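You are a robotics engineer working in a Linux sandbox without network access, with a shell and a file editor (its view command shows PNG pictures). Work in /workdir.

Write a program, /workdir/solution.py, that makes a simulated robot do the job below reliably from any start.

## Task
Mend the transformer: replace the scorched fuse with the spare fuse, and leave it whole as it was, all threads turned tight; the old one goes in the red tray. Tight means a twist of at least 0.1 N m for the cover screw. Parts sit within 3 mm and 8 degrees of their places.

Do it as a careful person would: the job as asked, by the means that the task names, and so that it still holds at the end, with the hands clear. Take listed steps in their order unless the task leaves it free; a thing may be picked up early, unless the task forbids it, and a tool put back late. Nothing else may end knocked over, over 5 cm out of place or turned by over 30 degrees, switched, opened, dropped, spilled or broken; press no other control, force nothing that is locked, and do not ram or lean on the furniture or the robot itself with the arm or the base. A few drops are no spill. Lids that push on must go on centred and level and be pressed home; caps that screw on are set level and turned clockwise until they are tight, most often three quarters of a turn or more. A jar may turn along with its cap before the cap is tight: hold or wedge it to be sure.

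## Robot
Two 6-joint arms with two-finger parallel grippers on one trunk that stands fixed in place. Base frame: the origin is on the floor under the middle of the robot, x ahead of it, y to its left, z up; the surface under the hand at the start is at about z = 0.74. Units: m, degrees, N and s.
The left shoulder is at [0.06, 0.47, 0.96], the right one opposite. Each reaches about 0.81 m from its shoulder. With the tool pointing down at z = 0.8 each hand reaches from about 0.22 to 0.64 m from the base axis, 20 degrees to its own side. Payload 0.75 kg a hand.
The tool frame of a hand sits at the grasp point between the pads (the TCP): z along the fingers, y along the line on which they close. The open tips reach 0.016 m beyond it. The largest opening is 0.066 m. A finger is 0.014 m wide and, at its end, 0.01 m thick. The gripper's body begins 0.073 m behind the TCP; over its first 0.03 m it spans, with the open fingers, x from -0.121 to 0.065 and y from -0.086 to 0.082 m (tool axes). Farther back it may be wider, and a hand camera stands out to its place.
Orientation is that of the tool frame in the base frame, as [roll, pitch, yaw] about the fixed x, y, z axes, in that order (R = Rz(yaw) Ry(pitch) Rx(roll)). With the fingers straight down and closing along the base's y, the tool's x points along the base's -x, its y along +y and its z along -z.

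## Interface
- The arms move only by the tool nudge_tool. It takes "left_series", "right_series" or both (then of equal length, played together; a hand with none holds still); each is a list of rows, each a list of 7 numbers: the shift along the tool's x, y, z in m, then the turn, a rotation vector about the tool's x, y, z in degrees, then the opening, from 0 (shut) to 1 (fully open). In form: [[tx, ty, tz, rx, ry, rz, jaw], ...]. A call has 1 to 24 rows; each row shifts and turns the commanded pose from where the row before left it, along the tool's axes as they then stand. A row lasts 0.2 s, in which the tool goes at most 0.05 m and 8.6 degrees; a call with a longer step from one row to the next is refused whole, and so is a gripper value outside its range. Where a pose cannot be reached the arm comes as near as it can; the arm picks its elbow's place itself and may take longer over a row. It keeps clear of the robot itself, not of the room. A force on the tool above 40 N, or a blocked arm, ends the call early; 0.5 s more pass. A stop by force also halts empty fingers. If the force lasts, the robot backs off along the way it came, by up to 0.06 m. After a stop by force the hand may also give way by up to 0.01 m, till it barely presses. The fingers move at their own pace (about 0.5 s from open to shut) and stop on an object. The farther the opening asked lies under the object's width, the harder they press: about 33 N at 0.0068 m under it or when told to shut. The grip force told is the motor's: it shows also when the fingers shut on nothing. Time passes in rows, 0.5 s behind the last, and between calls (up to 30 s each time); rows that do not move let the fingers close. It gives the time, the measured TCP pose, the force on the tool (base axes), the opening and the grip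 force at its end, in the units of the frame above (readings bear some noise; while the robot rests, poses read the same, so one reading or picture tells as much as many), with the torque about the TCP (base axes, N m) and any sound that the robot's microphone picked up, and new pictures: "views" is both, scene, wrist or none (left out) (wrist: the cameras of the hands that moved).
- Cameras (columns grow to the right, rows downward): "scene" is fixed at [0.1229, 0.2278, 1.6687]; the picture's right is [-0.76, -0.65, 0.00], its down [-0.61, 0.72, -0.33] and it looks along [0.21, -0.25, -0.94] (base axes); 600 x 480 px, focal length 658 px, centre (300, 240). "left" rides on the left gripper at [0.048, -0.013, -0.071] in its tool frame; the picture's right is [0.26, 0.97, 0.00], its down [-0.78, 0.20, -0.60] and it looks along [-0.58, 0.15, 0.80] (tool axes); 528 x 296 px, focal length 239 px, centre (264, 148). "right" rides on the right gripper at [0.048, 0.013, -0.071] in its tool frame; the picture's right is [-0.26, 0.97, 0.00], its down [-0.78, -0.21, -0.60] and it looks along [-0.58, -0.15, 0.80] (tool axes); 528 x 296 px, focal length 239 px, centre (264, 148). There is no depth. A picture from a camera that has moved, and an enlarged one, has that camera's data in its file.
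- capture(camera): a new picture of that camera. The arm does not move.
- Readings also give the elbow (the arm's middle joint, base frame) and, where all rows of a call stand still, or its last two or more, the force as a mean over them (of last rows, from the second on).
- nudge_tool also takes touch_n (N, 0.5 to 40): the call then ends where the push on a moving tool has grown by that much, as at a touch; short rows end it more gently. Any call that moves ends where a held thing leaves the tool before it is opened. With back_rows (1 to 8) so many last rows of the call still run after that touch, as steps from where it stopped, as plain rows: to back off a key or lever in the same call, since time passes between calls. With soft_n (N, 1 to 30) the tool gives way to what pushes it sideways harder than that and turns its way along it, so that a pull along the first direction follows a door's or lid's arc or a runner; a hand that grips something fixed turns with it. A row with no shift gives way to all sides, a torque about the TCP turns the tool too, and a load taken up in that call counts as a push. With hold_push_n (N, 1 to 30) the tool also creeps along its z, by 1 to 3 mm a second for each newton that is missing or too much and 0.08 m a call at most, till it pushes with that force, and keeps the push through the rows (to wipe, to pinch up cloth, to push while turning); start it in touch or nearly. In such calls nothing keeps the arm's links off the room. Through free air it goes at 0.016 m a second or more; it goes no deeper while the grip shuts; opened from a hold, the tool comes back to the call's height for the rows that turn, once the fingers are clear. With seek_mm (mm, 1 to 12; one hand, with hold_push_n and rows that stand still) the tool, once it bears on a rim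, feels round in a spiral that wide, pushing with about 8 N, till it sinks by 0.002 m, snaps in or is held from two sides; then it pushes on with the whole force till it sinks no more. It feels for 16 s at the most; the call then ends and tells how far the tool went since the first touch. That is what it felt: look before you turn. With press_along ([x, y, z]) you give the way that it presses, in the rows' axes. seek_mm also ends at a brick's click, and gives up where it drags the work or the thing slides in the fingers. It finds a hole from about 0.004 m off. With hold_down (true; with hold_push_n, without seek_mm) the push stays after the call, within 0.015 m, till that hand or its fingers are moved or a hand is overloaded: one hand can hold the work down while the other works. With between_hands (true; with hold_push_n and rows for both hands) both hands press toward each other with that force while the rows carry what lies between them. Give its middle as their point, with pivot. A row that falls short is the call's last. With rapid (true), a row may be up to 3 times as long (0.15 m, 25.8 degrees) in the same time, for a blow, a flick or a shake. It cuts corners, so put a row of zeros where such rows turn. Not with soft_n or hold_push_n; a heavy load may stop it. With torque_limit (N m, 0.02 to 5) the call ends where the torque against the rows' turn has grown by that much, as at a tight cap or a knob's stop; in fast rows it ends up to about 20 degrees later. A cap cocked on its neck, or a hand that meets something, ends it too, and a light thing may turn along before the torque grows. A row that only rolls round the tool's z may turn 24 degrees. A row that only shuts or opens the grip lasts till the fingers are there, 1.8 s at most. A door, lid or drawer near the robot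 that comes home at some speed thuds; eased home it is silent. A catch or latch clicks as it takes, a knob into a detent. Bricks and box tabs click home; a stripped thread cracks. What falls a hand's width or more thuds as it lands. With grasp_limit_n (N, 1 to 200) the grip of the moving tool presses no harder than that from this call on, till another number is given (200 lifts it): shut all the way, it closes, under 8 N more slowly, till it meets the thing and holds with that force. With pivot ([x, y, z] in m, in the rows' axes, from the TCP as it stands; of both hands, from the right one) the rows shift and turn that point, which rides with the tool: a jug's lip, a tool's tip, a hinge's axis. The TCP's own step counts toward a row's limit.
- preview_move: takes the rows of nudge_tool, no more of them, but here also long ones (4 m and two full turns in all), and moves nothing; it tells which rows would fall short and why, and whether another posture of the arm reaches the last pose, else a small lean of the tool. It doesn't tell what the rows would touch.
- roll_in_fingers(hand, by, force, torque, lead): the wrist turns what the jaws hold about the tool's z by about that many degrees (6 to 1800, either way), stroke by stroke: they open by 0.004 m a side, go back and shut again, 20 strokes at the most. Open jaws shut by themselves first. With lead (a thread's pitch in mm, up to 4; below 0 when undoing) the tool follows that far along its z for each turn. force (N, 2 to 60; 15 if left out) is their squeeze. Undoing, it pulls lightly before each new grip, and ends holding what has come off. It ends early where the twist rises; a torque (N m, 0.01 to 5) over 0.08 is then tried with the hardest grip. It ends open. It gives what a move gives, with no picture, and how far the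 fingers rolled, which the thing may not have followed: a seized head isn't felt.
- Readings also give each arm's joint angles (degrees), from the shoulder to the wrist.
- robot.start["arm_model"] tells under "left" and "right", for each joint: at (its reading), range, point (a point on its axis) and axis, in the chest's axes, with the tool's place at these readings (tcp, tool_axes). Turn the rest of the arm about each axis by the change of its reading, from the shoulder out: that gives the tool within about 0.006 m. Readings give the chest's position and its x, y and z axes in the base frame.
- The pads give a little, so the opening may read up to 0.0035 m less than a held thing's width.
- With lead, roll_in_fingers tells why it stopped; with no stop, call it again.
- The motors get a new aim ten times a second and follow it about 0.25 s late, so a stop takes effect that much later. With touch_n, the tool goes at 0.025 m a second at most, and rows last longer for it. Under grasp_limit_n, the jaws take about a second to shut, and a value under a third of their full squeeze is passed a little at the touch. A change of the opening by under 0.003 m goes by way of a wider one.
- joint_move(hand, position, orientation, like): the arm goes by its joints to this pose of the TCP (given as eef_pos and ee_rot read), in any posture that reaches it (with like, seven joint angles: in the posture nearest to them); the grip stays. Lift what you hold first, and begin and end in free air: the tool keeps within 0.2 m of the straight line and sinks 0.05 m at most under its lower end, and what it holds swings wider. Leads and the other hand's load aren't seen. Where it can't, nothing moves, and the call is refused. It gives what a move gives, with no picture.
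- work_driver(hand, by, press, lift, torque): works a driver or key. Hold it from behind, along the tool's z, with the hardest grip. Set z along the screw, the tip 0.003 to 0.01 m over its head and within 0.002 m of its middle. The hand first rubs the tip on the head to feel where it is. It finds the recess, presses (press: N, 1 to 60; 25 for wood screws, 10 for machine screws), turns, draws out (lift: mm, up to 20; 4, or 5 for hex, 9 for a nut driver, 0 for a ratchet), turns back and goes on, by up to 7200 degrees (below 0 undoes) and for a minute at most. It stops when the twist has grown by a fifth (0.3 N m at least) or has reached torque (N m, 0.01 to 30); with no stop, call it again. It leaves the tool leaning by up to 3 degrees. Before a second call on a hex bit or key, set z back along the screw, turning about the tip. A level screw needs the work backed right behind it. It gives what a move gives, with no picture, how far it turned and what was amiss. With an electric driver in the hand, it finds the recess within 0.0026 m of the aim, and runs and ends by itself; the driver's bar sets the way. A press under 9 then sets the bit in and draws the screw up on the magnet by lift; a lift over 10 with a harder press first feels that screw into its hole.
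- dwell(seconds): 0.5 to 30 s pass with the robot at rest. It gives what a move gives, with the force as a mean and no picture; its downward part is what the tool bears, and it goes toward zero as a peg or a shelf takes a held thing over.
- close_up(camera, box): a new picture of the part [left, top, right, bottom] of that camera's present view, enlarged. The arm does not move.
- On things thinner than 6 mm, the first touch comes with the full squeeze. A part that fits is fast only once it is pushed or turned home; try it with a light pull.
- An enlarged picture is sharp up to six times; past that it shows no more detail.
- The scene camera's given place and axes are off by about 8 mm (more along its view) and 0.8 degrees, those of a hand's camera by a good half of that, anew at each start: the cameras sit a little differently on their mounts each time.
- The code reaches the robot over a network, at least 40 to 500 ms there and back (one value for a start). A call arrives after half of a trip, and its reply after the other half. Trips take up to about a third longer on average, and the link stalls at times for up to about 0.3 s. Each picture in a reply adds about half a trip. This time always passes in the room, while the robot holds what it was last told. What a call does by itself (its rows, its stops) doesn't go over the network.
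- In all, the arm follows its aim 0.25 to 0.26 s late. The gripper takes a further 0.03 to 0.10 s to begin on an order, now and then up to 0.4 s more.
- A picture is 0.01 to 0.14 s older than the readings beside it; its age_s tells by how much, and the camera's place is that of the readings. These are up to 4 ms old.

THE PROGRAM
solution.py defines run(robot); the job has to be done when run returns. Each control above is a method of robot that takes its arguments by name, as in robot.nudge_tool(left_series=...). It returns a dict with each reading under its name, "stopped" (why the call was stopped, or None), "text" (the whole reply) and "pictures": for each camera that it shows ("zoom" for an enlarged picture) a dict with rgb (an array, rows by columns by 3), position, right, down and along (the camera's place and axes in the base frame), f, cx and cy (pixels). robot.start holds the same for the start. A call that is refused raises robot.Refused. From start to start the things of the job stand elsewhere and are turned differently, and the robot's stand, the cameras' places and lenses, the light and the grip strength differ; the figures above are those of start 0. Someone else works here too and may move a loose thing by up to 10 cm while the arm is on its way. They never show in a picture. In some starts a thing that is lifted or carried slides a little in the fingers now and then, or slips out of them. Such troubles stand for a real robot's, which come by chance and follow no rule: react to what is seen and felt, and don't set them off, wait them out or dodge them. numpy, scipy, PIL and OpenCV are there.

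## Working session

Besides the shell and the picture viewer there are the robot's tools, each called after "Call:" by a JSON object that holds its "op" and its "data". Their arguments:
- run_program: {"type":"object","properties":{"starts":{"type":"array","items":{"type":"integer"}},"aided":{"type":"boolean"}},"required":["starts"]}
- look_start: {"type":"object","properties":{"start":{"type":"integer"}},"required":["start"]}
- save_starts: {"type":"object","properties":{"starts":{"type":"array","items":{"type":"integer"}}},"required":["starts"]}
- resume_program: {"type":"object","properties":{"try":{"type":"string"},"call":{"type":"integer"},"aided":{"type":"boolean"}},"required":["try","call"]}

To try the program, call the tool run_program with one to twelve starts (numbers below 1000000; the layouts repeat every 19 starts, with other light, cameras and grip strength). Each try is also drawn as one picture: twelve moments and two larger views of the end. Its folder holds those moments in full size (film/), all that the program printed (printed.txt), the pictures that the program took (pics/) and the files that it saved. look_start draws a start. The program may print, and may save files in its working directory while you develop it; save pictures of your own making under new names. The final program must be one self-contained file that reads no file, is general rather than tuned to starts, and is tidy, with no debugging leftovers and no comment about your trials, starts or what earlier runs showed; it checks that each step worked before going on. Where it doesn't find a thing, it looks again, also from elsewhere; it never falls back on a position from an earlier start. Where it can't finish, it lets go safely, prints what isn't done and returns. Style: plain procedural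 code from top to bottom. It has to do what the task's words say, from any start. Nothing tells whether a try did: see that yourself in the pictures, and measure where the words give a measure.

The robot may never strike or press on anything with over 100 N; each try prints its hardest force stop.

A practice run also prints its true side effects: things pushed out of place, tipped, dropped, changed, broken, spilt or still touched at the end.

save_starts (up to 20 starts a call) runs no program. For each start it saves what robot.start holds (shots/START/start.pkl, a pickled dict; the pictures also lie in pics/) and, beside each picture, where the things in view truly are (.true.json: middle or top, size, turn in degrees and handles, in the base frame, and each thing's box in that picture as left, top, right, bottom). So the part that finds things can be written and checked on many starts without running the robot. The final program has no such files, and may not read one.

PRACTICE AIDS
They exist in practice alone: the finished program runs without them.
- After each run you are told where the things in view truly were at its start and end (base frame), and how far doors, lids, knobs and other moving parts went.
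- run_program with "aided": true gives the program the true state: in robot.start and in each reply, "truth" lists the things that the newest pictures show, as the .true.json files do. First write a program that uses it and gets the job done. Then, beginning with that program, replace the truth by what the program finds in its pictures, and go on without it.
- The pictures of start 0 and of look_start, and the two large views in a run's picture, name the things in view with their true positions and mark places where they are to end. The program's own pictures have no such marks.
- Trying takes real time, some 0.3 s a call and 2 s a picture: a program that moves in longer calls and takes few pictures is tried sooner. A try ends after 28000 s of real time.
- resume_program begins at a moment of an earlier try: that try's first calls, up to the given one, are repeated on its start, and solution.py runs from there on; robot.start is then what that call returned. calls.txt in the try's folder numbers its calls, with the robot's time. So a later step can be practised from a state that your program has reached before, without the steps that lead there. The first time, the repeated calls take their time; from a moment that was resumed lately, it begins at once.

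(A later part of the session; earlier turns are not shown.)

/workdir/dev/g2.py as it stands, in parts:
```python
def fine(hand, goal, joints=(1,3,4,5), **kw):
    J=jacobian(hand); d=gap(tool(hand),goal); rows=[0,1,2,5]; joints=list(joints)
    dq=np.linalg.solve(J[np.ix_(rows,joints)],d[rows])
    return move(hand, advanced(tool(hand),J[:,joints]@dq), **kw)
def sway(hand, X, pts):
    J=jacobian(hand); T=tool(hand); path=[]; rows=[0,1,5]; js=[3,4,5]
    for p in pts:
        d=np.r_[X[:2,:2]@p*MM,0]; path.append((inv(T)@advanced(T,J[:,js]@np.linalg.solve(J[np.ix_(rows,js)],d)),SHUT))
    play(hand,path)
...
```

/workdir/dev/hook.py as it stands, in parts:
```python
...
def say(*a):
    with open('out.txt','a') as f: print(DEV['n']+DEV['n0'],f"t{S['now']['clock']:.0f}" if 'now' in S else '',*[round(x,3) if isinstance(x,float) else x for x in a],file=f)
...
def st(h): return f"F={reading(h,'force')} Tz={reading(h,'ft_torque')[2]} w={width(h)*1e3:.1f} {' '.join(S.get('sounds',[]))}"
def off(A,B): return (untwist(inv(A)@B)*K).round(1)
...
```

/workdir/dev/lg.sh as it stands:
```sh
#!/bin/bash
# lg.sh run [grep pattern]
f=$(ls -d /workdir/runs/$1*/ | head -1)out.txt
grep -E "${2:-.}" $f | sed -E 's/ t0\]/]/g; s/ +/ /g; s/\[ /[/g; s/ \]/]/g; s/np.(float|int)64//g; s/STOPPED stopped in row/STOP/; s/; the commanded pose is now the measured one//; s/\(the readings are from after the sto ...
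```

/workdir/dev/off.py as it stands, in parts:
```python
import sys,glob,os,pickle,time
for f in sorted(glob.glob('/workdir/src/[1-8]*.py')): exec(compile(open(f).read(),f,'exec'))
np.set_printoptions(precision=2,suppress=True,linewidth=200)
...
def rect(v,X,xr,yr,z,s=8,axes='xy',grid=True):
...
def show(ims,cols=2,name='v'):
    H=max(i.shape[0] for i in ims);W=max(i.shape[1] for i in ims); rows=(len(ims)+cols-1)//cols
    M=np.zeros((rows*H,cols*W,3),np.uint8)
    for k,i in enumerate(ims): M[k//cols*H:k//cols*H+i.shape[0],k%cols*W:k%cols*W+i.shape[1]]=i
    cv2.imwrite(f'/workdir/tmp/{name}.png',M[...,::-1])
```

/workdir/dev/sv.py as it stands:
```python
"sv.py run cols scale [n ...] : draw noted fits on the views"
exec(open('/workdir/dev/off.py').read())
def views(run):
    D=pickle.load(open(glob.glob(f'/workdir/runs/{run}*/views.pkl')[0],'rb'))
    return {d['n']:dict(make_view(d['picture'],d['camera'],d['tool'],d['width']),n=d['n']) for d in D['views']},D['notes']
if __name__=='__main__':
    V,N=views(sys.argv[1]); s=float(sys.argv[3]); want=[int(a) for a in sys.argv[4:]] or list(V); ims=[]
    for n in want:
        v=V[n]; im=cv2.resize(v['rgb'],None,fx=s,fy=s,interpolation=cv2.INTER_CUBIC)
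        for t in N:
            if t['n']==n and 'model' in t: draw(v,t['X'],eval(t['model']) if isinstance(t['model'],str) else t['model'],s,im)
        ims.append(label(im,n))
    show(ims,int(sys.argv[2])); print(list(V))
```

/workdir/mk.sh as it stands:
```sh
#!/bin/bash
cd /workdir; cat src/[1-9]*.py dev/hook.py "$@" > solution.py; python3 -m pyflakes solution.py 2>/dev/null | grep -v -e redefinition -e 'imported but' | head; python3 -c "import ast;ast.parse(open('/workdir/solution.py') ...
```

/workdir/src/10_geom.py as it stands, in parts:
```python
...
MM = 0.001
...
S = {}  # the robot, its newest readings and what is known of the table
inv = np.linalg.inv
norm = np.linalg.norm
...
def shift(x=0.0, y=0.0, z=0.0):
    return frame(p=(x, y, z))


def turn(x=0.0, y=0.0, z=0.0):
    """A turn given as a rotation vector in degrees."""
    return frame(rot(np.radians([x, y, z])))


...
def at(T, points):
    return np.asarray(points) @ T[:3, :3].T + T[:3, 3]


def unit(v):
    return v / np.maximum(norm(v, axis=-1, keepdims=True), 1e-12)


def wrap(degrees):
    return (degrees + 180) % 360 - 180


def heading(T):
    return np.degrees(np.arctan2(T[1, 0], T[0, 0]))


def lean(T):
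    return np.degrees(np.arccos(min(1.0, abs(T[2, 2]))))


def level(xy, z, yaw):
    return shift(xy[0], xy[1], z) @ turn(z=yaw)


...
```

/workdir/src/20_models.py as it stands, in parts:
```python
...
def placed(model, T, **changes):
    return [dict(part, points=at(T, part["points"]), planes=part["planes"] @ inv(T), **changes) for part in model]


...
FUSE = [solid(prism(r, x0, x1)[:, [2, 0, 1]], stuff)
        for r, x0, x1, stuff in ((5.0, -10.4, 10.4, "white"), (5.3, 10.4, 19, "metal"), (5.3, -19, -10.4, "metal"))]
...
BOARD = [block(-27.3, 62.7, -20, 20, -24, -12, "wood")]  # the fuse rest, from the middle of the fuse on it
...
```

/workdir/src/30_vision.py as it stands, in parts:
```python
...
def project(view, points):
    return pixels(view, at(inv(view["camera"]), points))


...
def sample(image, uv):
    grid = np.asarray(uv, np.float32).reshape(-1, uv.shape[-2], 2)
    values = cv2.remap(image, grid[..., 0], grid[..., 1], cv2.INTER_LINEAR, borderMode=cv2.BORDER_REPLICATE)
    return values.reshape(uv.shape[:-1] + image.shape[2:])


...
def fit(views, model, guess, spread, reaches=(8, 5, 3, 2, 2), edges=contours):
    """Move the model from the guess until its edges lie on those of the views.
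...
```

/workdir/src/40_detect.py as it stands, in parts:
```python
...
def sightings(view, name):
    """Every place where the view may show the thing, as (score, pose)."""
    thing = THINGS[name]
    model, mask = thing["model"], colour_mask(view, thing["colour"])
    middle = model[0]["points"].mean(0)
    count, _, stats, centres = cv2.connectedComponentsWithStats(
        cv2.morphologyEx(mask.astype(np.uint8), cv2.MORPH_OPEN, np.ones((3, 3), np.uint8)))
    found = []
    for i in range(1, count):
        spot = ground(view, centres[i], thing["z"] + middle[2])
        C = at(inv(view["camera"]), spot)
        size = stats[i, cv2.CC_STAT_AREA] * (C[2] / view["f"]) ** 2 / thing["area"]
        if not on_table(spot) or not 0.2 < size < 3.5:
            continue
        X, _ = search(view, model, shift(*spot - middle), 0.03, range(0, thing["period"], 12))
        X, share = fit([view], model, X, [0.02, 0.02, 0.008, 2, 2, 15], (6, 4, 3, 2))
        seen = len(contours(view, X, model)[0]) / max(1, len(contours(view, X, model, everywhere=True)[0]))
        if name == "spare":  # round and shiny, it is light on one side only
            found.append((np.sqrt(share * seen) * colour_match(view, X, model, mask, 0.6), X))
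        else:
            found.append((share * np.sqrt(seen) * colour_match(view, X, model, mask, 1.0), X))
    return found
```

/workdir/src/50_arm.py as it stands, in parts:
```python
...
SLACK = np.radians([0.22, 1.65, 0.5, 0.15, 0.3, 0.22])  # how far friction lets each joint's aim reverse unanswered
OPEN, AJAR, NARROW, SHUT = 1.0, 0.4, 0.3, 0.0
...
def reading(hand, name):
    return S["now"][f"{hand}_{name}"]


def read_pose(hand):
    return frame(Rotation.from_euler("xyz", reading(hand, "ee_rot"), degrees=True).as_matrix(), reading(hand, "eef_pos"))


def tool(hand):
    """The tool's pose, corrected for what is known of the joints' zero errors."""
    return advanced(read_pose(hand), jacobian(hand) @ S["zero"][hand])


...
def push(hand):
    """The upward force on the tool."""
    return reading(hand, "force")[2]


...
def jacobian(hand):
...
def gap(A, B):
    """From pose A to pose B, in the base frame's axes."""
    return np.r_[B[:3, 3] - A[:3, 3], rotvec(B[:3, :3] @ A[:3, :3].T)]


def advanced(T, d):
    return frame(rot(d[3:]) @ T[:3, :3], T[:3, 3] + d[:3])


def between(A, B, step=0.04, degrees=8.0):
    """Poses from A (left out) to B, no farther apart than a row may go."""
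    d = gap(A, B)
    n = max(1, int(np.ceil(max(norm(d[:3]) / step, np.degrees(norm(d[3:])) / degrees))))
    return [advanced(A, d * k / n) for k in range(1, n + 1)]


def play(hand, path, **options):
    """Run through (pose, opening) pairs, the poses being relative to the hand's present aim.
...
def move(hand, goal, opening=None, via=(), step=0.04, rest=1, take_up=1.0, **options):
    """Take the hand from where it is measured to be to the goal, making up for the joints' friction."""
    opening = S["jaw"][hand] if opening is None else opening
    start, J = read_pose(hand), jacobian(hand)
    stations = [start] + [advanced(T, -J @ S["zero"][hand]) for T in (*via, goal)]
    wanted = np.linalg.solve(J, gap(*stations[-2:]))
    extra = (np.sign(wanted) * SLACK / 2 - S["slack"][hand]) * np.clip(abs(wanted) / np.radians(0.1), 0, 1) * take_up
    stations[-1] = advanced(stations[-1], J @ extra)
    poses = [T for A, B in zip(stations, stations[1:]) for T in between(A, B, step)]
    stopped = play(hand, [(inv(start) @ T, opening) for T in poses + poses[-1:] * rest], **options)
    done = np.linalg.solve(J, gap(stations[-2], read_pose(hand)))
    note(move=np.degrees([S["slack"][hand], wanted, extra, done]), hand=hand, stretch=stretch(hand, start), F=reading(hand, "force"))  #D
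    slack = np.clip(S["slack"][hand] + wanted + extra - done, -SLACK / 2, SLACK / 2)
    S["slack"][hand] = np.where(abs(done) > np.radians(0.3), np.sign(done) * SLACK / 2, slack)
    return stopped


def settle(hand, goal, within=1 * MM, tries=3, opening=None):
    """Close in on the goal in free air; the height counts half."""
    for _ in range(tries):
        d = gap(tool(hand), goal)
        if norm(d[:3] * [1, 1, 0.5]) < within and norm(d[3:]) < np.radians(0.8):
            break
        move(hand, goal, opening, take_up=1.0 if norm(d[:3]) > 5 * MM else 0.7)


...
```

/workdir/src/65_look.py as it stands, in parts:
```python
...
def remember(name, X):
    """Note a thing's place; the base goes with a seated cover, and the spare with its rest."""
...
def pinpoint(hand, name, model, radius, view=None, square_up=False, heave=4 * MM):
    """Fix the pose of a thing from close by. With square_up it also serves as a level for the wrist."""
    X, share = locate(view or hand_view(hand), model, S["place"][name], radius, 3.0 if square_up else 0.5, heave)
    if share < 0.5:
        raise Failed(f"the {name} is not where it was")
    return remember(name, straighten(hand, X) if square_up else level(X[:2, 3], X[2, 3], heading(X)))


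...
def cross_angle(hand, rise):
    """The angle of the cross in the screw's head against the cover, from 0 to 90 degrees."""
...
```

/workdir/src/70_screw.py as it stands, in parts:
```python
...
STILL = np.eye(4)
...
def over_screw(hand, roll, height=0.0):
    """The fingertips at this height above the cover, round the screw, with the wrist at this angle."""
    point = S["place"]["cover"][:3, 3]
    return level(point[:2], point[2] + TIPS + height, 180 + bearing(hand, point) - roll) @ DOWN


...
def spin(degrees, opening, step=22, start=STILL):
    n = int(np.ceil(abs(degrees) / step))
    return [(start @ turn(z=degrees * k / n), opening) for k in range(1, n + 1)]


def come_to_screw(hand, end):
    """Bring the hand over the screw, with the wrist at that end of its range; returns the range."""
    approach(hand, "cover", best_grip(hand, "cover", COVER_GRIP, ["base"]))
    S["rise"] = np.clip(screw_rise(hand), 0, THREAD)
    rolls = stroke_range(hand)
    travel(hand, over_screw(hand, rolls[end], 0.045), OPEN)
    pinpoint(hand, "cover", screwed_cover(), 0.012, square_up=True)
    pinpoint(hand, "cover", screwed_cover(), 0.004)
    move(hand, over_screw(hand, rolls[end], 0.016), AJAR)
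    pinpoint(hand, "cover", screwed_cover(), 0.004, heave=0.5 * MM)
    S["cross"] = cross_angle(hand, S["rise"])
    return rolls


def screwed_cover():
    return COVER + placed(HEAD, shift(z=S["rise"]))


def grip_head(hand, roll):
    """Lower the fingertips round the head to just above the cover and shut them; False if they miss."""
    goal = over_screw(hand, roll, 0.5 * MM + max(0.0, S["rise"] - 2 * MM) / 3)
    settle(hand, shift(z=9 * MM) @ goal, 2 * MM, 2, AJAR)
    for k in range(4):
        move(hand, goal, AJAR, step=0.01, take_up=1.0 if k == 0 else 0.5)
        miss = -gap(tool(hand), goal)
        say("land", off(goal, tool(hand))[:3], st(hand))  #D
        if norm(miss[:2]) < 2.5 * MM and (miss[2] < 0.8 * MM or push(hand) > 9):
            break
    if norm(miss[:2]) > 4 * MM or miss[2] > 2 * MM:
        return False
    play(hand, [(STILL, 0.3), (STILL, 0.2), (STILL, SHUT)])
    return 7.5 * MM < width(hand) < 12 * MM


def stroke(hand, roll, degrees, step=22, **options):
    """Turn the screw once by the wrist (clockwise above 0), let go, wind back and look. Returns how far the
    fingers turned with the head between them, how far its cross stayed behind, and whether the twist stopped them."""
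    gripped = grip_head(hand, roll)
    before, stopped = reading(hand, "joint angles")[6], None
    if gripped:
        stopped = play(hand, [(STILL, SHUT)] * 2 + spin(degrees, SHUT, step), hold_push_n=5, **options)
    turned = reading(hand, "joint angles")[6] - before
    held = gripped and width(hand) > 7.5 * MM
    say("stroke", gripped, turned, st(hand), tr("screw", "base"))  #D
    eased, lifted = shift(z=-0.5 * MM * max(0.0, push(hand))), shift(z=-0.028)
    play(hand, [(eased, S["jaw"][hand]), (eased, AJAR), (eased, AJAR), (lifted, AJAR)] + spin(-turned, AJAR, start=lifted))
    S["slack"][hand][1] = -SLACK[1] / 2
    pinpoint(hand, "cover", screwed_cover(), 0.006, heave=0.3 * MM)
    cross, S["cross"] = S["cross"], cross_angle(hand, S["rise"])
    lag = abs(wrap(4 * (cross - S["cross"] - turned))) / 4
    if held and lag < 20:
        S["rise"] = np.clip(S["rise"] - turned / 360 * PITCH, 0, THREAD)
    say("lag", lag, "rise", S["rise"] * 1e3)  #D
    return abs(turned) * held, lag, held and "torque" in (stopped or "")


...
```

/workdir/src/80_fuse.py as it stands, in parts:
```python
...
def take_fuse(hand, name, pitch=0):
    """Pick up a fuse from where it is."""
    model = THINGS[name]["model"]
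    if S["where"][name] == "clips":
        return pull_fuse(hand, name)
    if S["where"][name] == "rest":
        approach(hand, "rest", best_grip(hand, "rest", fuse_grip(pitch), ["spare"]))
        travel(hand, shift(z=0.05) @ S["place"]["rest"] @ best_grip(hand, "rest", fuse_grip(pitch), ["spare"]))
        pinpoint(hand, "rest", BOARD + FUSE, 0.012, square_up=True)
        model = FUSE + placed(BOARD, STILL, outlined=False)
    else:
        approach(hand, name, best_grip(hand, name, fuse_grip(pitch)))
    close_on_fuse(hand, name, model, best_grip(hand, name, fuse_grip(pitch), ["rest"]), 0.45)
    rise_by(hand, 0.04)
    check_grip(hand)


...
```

View /workdir/tmp/v.png

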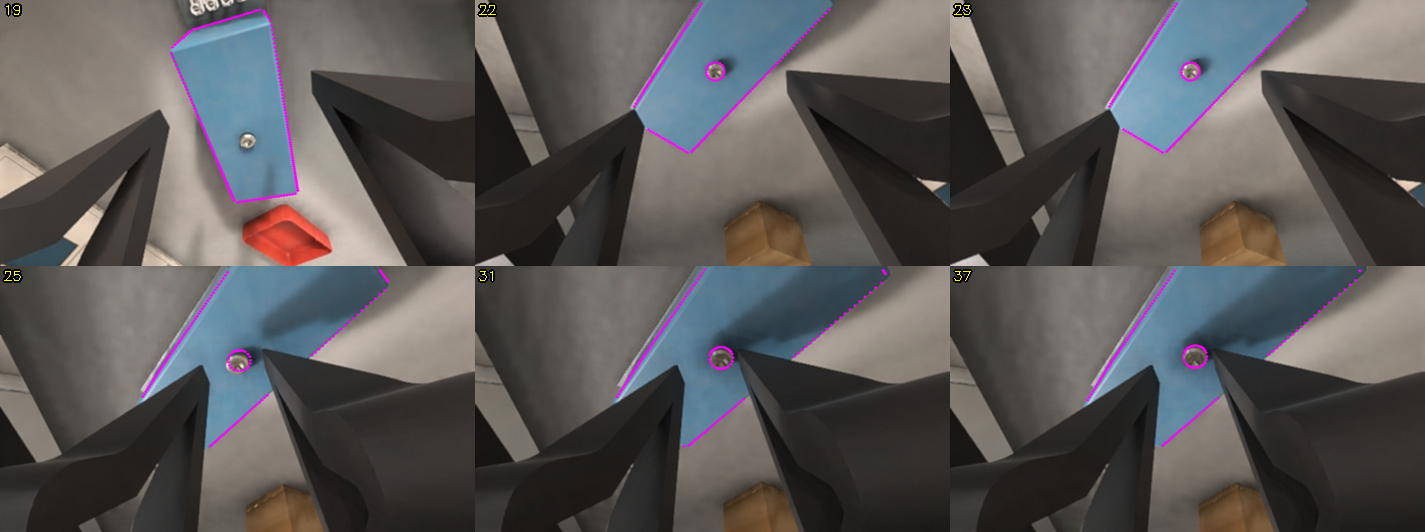

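```bash
cd /workdir; cat > dev/sub.py <<'E'
def sub(p,a,b,n=1):
    p='/workdir/src/'+p+'.py'; s=open(p).read(); assert s.count(a)>=1,(p,a); open(p,'w').write(s.replace(a,b) if n==0 else s.replace(a,b,n))
def cut(p,a,b,new):
    p='/workdir/src/'+p+'.py'; s=open(p).read(); i=s.index(a); j=s.index(b,i+1) if b else len(s); open(p,'w').write(s[:i]+new+s[j:])
E
python3 - <<'E'
exec(open('/workdir/dev/sub.py').read())
sub('50_arm','''    stations[-1] = advanced(stations[-1], J @ extra)
    poses = [T for A, B in zip(stations, stations[1:]) for T in between(A, B, step)]
''','''    stations[-1] = advanced(stations[-1], J @ extra)
    if not via and abs(extra[1]) > SLACK[1] / 3:
        stations.insert(1, advanced(start, J @ extra))
    poses = [T for A, B in zip(stations, stations[1:]) for T in between(A, B, step)]
''')
sub('50_arm','''    done = np.linalg.solve(J, gap(stations[-2], read_pose(hand)))''','''    done = np.linalg.solve(J, gap(last, read_pose(hand)))''')
sub('50_arm','''    wanted = np.linalg.solve(J, gap(*stations[-2:]))
''','''    last = stations[-2]
    wanted = np.linalg.solve(J, gap(last, stations[-1]))
''')
sub('50_arm','''def settle(hand''','''def creep(hand, goal, opening=None, step=3 * MM, **options):
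    """A short move that leaves out the two joints that scatter most; the tool leans a little instead."""
    J, joints, axes = jacobian(hand), [1, 3, 4, 5], [0, 1, 2, 5]
    turns = np.linalg.solve(J[np.ix_(axes, joints)], gap(tool(hand), goal)[axes])
    leaning = advanced(tool(hand), J[:, joints] @ turns)
    return move(hand, leaning if lean(inv(goal) @ leaning) < 1.5 else goal, opening, step=step, **options)


def settle(hand''')
sub('40_detect','''        seen = len(contours''','''        if name == "rest":  # the white fuse tells one end from the other
            X = max((X, X @ shift(x=2 * middle[0]) @ turn(z=180)),
                    key=lambda Y: sample(view["colour"], project(view, at(Y, FUSE[0]["points"] / 2)))[:, 2].mean())
            X, share = fit([view], model, X, [0.005, 0.005, 0.005, 2, 2, 5], (3, 2))
        seen = len(contours''')
sub('80_fuse','''        model = FUSE + placed(BOARD, STILL, outlined=False)
''','''        model = BOARD + FUSE
''')
sub('70_screw','''    move(hand, over_screw(hand, rolls[end], 0.016), AJAR)
    pinpoint(hand, "cover", screwed_cover(), 0.004, heave=0.5 * MM)
    S["cross"] = cross_angle(hand, S["rise"])
    return rolls
''','''    move(hand, over_screw(hand, rolls[end], 0.016), AJAR)
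    pinpoint(hand, "cover", screwed_cover(), 0.004, heave=0.5 * MM)
    feel_cover(hand, rolls[end])
    S["cross"] = cross_angle(hand, S["rise"])
    return rolls


def feel_cover(hand, roll):
    """Set the open fingertips on the cover: touch tells its height better than the camera does."""
    move(hand, over_screw(hand, roll, 5 * MM), AJAR, step=0.01)
    play(hand, [(STILL, AJAR)] * 9, hold_push_n=2)
    error = tool(hand)[2, 3] - over_screw(hand, roll)[2, 3]
    say("feel", error * 1e3, st(hand))  #D
    remember("cover", shift(z=np.clip(error, -5 * MM, 5 * MM)) @ S["place"]["cover"])
    play(hand, [(shift(z=-0.014), AJAR), (shift(z=-0.028), AJAR)])
    S["slack"][hand][1] = -SLACK[1] / 2
    pinpoint(hand, "cover", screwed_cover(), 0.006, heave=0.01 * MM)
''')
sub('70_screw','0.006, heave=0.3 * MM)','0.006, heave=0.01 * MM)')
cut('70_screw','    goal = over_screw(hand, roll, 0.5 * MM','    play(hand, [(STILL, 0.3)','''    goal = over_screw(hand, roll, 1 * MM + max(0.0, S["rise"] - 2 * MM) / 3)
    settle(hand, shift(z=9 * MM) @ goal, 2 * MM, 2, AJAR)
    for k in range(4):
        creep(hand, goal, AJAR, take_up=1.0 if k == 0 else 0.5)
        miss = -gap(tool(hand), goal)
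        say("land", off(goal, tool(hand))[:3], st(hand))  #D
        if norm(miss[:2]) < 2 * MM and (miss[2] < 0.5 * MM or push(hand) > 9):
            break
    if norm(miss[:2]) > 4 * MM or miss[2] > 2.5 * MM:
        return False
''')
sub('70_screw','''    before, stopped = reading(hand, "joint angles")[6], None
    if gripped:
        stopped = play(hand, [(STILL, SHUT)] * 2 + spin(degrees, SHUT, step), hold_push_n=5, **options)
    turned = reading(hand, "joint angles")[6] - before
''','''    before, stopped, turned = heading(tool(hand)), None, 0.0
    if gripped:
        stopped = play(hand, [(STILL, SHUT)] * 2 + spin(degrees, SHUT, step), hold_push_n=5, **options)
        turned = degrees / 2 + wrap(before - heading(tool(hand)) - degrees / 2)
''')
s=open('/workdir/dev/g2.py').read()
s=s[s.index('def sway'):].replace('fine(','creep(').replace('''    rng=''','''    move(hand,X@shift(z=0.075)@inv(held)); settle(hand, X @ shift(z=0.064) @ inv(held), 1.5 * MM); move(hand,X@shift(z=0.04)@inv(held),step=0.012)
    rng=''')
open('/workdir/dev/g2.py','w').write(s)
E
./mk.sh dev/g2.py
```

```text
(no output)
```

Call:
{"op": "run_program", "data": {"starts": [4,19], "aided": true}}

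```text
start 4: the program crashed; ended at 217 s after 129 calls; force stops 0; side effects: trafo screw is still touched; picture: runs/032_start4/film.png
truly, at the start (base frame, m): transformer base middle [0.333, -0.075, 0.768], turned -119.0 degrees; blue transformer cover middle [0.34, -0.063, 0.772], turned -119.0 degrees; spare fuse middle [0.277, 0.166, 0.764], turned -92.0 degrees; cover screw middle [0.34, -0.063, 0.796], turned -119.0 degrees; red tray top [0.44, 0.13, 0.744], turned -90.0 degrees; wooden fuse rest middle [0.277, 0.148, 0.751], turned -92.0 degrees; orange screwdriver middle [0.452, -0.318, 0.85], turned -123.0 degrees; red tray middle [0.44, 0.13, 0.752], turned -90.0 degrees; wooden tool stand middle [0.455, -0.314, 0.773], turned -117.0 degrees
truly, at the end (base frame, m): transformer base middle [0.347, -0.072, 0.768], turned -109.0 degrees; blue transformer cover middle [0.351, -0.058, 0.772], turned -109.0 degrees; spare fuse middle [0.277, 0.166, 0.764], turned -92.0 degrees; cover screw middle [0.352, -0.058, 0.839], turned -21.0 degrees; red tray top [0.44, 0.13, 0.744], turned -90.0 degrees; red tray middle [0.44, 0.13, 0.752], turned -90.0 degrees; wooden fuse rest middle [0.277, 0.148, 0.751], turned -92.0 degrees; wooden tool stand middle [0.455, -0.314, 0.773], turned -117.0 degrees; transformer leaflet middle [0.71, -0.021, 0.873], turned -105.0 degrees
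Traceback (most recent call last):
  File "solution.py", line 1552, in g
    try: f(Spy(robot))
         ~^^^^^^^^^^^^
  File "solution.py", line 1564, in run
    held=take_cover(hand); X=S['place']['base']
  File "solution.py", line 1141, in take_cover
    return cover_in_hand(hand)
  File "solution.py", line 1117, in cover_in_hand
    check_grip(hand)
    ~~~~~~~~~~^^^^^^
  File "solution.py", line 1112, in check_grip
    raise Failed(f"the {name} slipped out of the fingers")
<run_path>.Failed: the cover slipped out of the fingers

start 19: the program ran to its end; ended at 447 s after 250 calls; force stops 0; side effects: none; picture: runs/032_start19/film.png
truly, at the start (base frame, m): transformer base middle [0.259, -0.012, 0.768], turned -103.0 degrees; blue transformer cover middle [0.262, 0.002, 0.772], turned -103.0 degrees; spare fuse middle [0.212, 0.216, 0.764], turned -86.0 degrees; cover screw middle [0.262, 0.002, 0.796], turned -103.0 degrees; red tray top [0.369, -0.012, 0.744], turned 95.0 degrees; orange screwdriver middle [0.416, -0.214, 0.85], turned -70.0 degrees; wooden tool stand middle [0.414, -0.21, 0.773], turned -65.0 degrees; red tray middle [0.369, -0.012, 0.752], turned 95.0 degrees; wooden fuse rest middle [0.214, 0.198, 0.751], turned -86.0 degrees; transformer leaflet middle [0.616, 0.048, 0.873], turned -91.0 degrees
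truly, at the end (base frame, m): transformer base middle [0.264, -0.021, 0.768], turned -104.0 degrees; blue transformer cover middle [0.266, -0.012, 0.777], turned -104.0 degrees; cover screw middle [0.267, -0.015, 0.8], turned 124.0 degrees; red tray top [0.369, -0.012, 0.744], turned 95.0 degrees; red tray middle [0.369, -0.012, 0.752], turned 95.0 degrees; orange screwdriver middle [0.416, -0.214, 0.85], turned -70.0 degrees; wooden tool stand middle [0.414, -0.21, 0.773], turned -65.0 degrees; transformer leaflet middle [0.616, 0.048, 0.873], turned -91.0 degrees
```

```bash
cd /workdir; for r in 032_start4 032_start19; do dev/lg.sh $r 'feel|land' 60 | head -9;  dev/lg.sh $r 'cyc' 250 | sed -E 's/ t[0-9]+ cyc//; s/\[screw \[[^,]*,[^,]*, ([^]]*)\] y-?[0-9]+ ?(t[0-9]+)?\].*/ z\1 \2/'; echo; done
```

```text
27 t46 feel 3.672 F=[-.8, -2.5, 5.5] Tz=0.0 w=26.1 
32 t51 land [.5 1.6 -.4] F=[-3.4, -5.0, 1.5] Tz=-.03 w=26.0 
39 t64 land [-.2 -1.6 .9] F=[-5.0, -8.0, 4.9] Tz=-.09 w=25.7
46 t77 land [-.7 -1.5 .8] F=[-5.7, -8.2, 3.8] Tz=-.05 w=26.3
53 t90 land [-.6 -.9 .8] F=[-4.3, -5.5, 1.9] Tz=-.02 w=26.9 
60 t102 land [.1 -2.1 1.1] F=[-1.9, -3.6, 3.7] Tz=0.01 w=26.
61 t104 land [.8 -.4 -.5] F=[-.9, -2.1, .3] Tz=-.02 w=26.6 
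62 t105 land [.6 1.7 -.6] F=[-3.0, -4.2, -.2] Tz=-.05 w=26.6
63 t107 land [.3 .5 .2] F=[-.5, .7, 1.6] Tz=-.03 w=26.6 

27 t50 feel .277 F=[-1.5, -1.4, 5.4] Tz=0.07 w=26.3 
33 t57 land [.4 -.3 .9] F=[-1.9, 6.0, 4.4] Tz=0.03 w=25.8 
41 t72 land [-1. -3. .2] F=[-1.9, 5.4, 2.6] Tz=0.06 w=26.4 
42 t74 land [-. -.1 .3] F=[-3.8, 5.9, 2.4] Tz=-.05 w=26.4 
49 t87 land [-.9 -1.5 1.] F=[-4.1, 10.9, 4.3] Tz=-.02 w=26.3
56 t101 land [-.8 -1.4 1.1] F=[-1.6, 3.7, 3.7] Tz=0.06 w=26.
64 t116 land [-1.5 -2. 1.3] F=[-4.6, 9.9, 3.4] Tz=-.04 w=26.
65 t118 land [1.1 . .9] F=[1.4, -2.6, -.5] Tz=0.02 w=26.6 
72 t131 land [-.9 .1 1.5] F=[-3.4, 7.3, 2.5] Tz=0.03 w=26.6 
134 plain [1.5 2.6 11.4] 0 [.8 1.8 -.3]  z.802 
142 sway [2.1 -2.6 10.1] 7.6 [1.5 -2.6 7.4]  z.805 t4
148 again [-.2 .6 12.4] 0 [-1.3 .5 8.]  z.805 
154 plain [-.7 1.5 10.] 0 [-1.4 .5 7.5]  z.805 t10
162 sway [-.2 -.4 10.9] 7.5 [-1.6 . 7.5]  z.804 
168 again [-1.6 -1.1 13.7] 0 [-3.1 -1.5 7.3]  z.804 t1
174 plain [-.1 -.6 11.9] 0 [. -.5 7.3]  z.804 t1
182 sway [-1.7 -2.2 11.2] 7.6 [-2.5 -2.2 7.4]  z.804 
188 again [.7 -.8 10.2] 0 [-.8 -1. 7.1]  z.804 t1
194 plain [-1.5 -.9 11.8] 0 [-1.4 -.8 7.2]  z.804 t1
202 sway [2.4 -.6 11.6] 7.3 [.1 -1.8 7.1]  z.804 
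208 again [.7 -.5 14.] 0 [-.1 -.8 7.2]  z.804 t1
214 plain [3.7 .9 8.5] 0 [1. -. 6.9]  z.805 t9
222 sway [.1 1.1 8.8] 8.0 [-1.9 -.4 7.8]  z.805 t1
228 again [.1 .2 11.4] 0 [-.2 -. 7.1]  z.804 t1
234 plain [-3.4 -1. 13.] 0 [-3.4 -1. 7.2]  z.804 t1
242 sway [-.2 .1 12.1] 7.3 [-.4 2.4 6.1]  z.803 t2
248 again [.1 -.4 9.5] 0 [-.1 -.4 6.2]  z.803 t2
```

```bash
cd /workdir; dev/lg.sh 032_start19 'cyc' 250 | sed -E 's/ t[0-9]+ cyc//; s/^([0-9]+ [a-z]+).*\[screw/\1 /' | head -6; dev/lg.sh 032_start4 '.' 170 | tail -12; python3 dev/sv.py 032_start19 3 0.9 134 142 148 >/dev/null; cp tmp/v.png tmp/a.png;  python3 dev/sv.py 032_start4 3 0.9 122 124 126 |cut -c100-; python3 -c "
import cv2,numpy as np
cv2.imwrite('tmp/v.png',np.vstack([cv2.imread('tmp/a.png'),cv2.imread('tmp/v.png')]))"; tail -8 runs/032_start4/calls.txt
```

```text
134 plain  [.261, .002, .802] y125] [cover [.261, .003, .773] y-103] [base [.258, -.012, .768] y-103]
142 sway  [.263, .005, .805] y126 t4] [cover [.264, .004, .78] y-103 t1] [base [.257, -.006, .768] y-104]
148 again  [.262, .004, .805] y124] [cover [.263, .003, .781] y-104] [base [.257, -.006, .768] y-104]
154 plain  [.261, .001, .805] y125 t10] [cover [.262, .001, .78] y-103] [base [.257, -.006, .768] y-104]
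162 sway  [.262, -.001, .804] y123] [cover [.262, .0, .781] y-103] [base [.257, -.008, .768] y-104]
168 again  [.264, -.005, .804] y123 t1] [cover [.263, -.003, .78] y-104 t1] [base [.257, -.011, .768] y-104]
113 t196 lag 1.617 rise 6.0
113 t196 travel right [.33 -.1 .84] z .86 room .023
115 t202 locate .963 [-1.9 -1.1 -.3 1. -1.4 .2]
116 t202 rise 6.902 [screw [.352, -.059, .802] y-21] [cover [.351, -.058, .772] y-108]
116 t202 travel right [.34 -.1 .9] z .842 room .024
118 t204 recognise cover [(0.93), (0.29), (0.0)] [.35 -.06 .8]
118 t204 travel right [.35 -.06 .85] z .846 room .025
120 t207 locate 1.0 [.7 -1. . -.5 .1 .1]
123 t209 locate 1.0 [.4 -.4 .2 -.1 . -.]
125 t211 locate .922 [1.6 -.4 .1 -.4 .3 -.2]
127 t213 cover in hand .929 [-.7 -. -.1 -.4 .1 .] F=[-2.1, -4.0, 4.0] Tz=-.04 w=53.6 [cover [.351, -.058, .773] y-109]
127 t213 took cover [1.8 .1 1.3 -.5 .2 -.3]
122 209.2 s nudge_tool
123 209.3 s capture
124 210.8 s nudge_tool
125 210.9 s capture
126 212.8 s nudge_tool
127 212.9 s capture
128 215.3 s nudge_tool
129 216.7 s nudge_toolTraceback (most recent call last):
  File "/workdir/dev/sv.py", line 9, in <module>
    v=V[n]; im=cv2.resize(v['rgb'],None,fx=s,fy=s,interpolation=cv2.INTER_CUBIC)
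      ~^^^
KeyError: 122
```

```bash
cd /workdir; dev/lg.sh 029_start4 'land|stroke [TF]|cross' 175 | awk '$1>272' | sed -E 's/\[base.*//' | head -14; cat > tmp/t4.py <<'E'
exec(open('/workdir/dev/sv.py').read().split("if __name__")[0])
V,N=views('029_start4')
ims=[]
for n in (154,241):
    X=[t['X'] for t in N if t['n']==n and 'model' in t][-1]
    ims.append(rect(V[n],X,(-12,12),(-12,12),-3,16,grid=False))
v=V[237]; ims.append(cv2.resize(v['rgb'][196:296,230:330],(384,384)))
show(ims,3)
E
python3 tmp/t4.py
```

```text
283 t386 cross .89502144 65.06 [-1.1 -4.5 -.9] [screw [.337, -.072, .802] y-27 t29]
285 t388 land [-1.1 . .3] F=[-.2, 1.7, 4.0] Tz=-.01 w=26.1 
287 t393 stroke True 239.5 F=[.1, 1.2, 9.1] Tz=0.13 w=9.7 [screw [.34, -.075, .802] y115 t13] 
303 t413 cross 1.5650022 61.865 [4.2 -4.9 -1.2] [screw [.336, -.075, .802] y108 t33]
306 t417 land [.5 .7 .] F=[2.0, 2.9, 6.2] Tz=0.04 w=26.9 
308 t422 stroke True 239.2 F=[-2.6, -2.6, 7.2] Tz=0.04 w=9.1 [screw [.339, -.075, .802] y-134 t15] 
337 t458 cross .3364805 82.966 [4.2 -2.7 -.8] [screw [.337, -.076, .802] y-133 t29]
339 t461 land [-.5 .1 -.9] F=[-.1, -.1, 3.7] Tz=-.05 w=26.4 
340 t462 land [.3 -.4 .1] F=[1.3, 1.6, 7.2] Tz=-.01 w=26.3 
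342 t467 stroke True 239.3 F=[-4.7, -5.9, 6.5] Tz=-.02 w=9.8 [screw [.34, -.076, .802] y-17 t17] 
345 t470 cross 2.2239747 73.787 [3.4 -5. -1.2] [screw [.336, -.075, .801] y-28 t35]
347 t473 land [.5 -3.4 -2.2] F=[.6, 1.6, 3.8] Tz=0.08 w=26.7 
348 t474 land [-.8 -1.5 -.] F=[.9, 2.9, 4.5] Tz=0.01 w=26.5 
350 t484 stroke True 119.3 F=[-.1, -1.5, 9.5] Tz=0.1 w=9.5 [screw [.34, -.073, .802] y-149 t17] 
```

View /workdir/tmp/v.png

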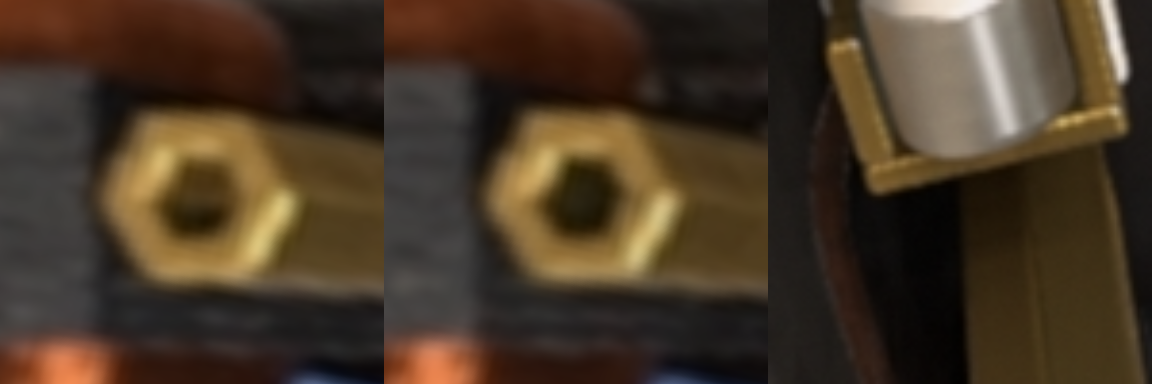

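```bash
cd /workdir; cat > tmp/t5.py <<'E'
exec(open('/workdir/dev/sv.py').read().split("if __name__")[0])
import re
for run in ('032_start4','032_start19','029_start2','029_start4'):
    V,N=views(run); log=open(glob.glob(f'/workdir/runs/{run}/out.txt')[0]).read().split('\n')
    out=[]
    for l in log:
        m=re.match(r'(\d+) t\d+ (cross|rise) .*\[screw \[[^,]*,[^,]*, ([.\d]+)\] y-?\d+ t([.\d]+)',l)
        if not m: continue
        n=int(m[1]); C=[t['X'] for t in N if t['n']<n and 'model' in t and len(t['model']) in(1,2) and t['model'][0]['stuff']=='blue'][-1]
        C=level(C[:2,3],C[2,3],heading(C))
        X=[t['X'] for t in N if t['n']==n and 'model' in t][-1]; v=V[n]; r=float(m[3])-0.796
        eye,top=(at(inv(C),p) for p in (v['camera'][:3,3],at(X,[0,0,2.7*MM]))); ray=top-eye
        p=eye+ray*(r+2.7*MM-eye[2])/ray[2]; u=unit(ray[:2])
        out.append(f"{m[2][0]}{r*1e3:.0f}t{float(m[4]):.0f}:({p[:2]@u*1e3:.1f},{p[:2]@[-u[1],u[0]]*1e3:.1f})")
    print(run,' '.join(out))
E
python3 tmp/t5.py
```

```text
032_start4 r0t0:(-9.5,-7.9) c0t0:(0.4,-0.2) c1t0:(1.0,1.2) c1t0:(2.1,1.2) c2t0:(1.7,1.2) c3t0:(0.1,2.3) c3t0:(1.5,1.6) c4t0:(1.2,1.6) c5t0:(1.9,0.9) c5t0:(2.5,0.6) c6t0:(2.4,0.5) c6t0:(2.8,0.2) c6t0:(3.1,0.0) r6t0:(-5.2,-5.2)
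032_start19 r0t0:(12.1,5.2) c0t0:(-0.0,-0.4) c1t0:(0.5,0.1) c1t0:(0.4,-0.0) c2t0:(0.6,-0.1) c3t0:(0.4,0.1) c3t0:(0.3,-0.7) c4t0:(0.6,-0.2) c5t0:(0.0,0.2) c5t0:(0.3,0.2) c6t0:(0.2,-0.0) c6t0:(0.3,0.3) r6t0:(0.6,2.4)
029_start2 r0t0:(4.3,2.3) c0t0:(1.8,0.3) c1t0:(0.4,0.0) c1t0:(0.7,-0.0) c2t0:(0.2,-0.0) c2t0:(0.4,-0.1) c3t0:(0.1,-0.0) c3t0:(0.5,0.1) c4t0:(0.2,-0.1) c5t0:(-0.1,0.0) c5t0:(0.4,0.1) c6t0:(0.4,-0.6) c6t0:(0.2,-0.4) r6t0:(0.7,-3.1)
029_start4 r0t0:(-9.6,-8.1) c0t0:(1.4,0.0) c1t0:(0.6,1.0) c1t0:(1.0,0.8) c2t0:(0.5,0.6) c3t0:(1.0,0.4) c3t0:(1.0,0.5) c4t0:(0.8,0.3) c5t0:(0.7,1.1) c5t0:(1.6,0.5) c6t0:(1.2,0.2) c6t0:(2.1,0.5) c6t0:(2.6,0.3) r6t0:(-4.0,-4.3) r6t29:(-0.5,3.8) r6t29:(1.0,4.0) c6t29:(4.0,-1.2) r6t33:(-3.0,0.8) c6t33:(2.6,3.4) r6t29:(-5.1,-1.6) r6t29:(-4.7,-1.3) c6t29:(0.7,3.8) c5t35:(2.6,3.4)
```

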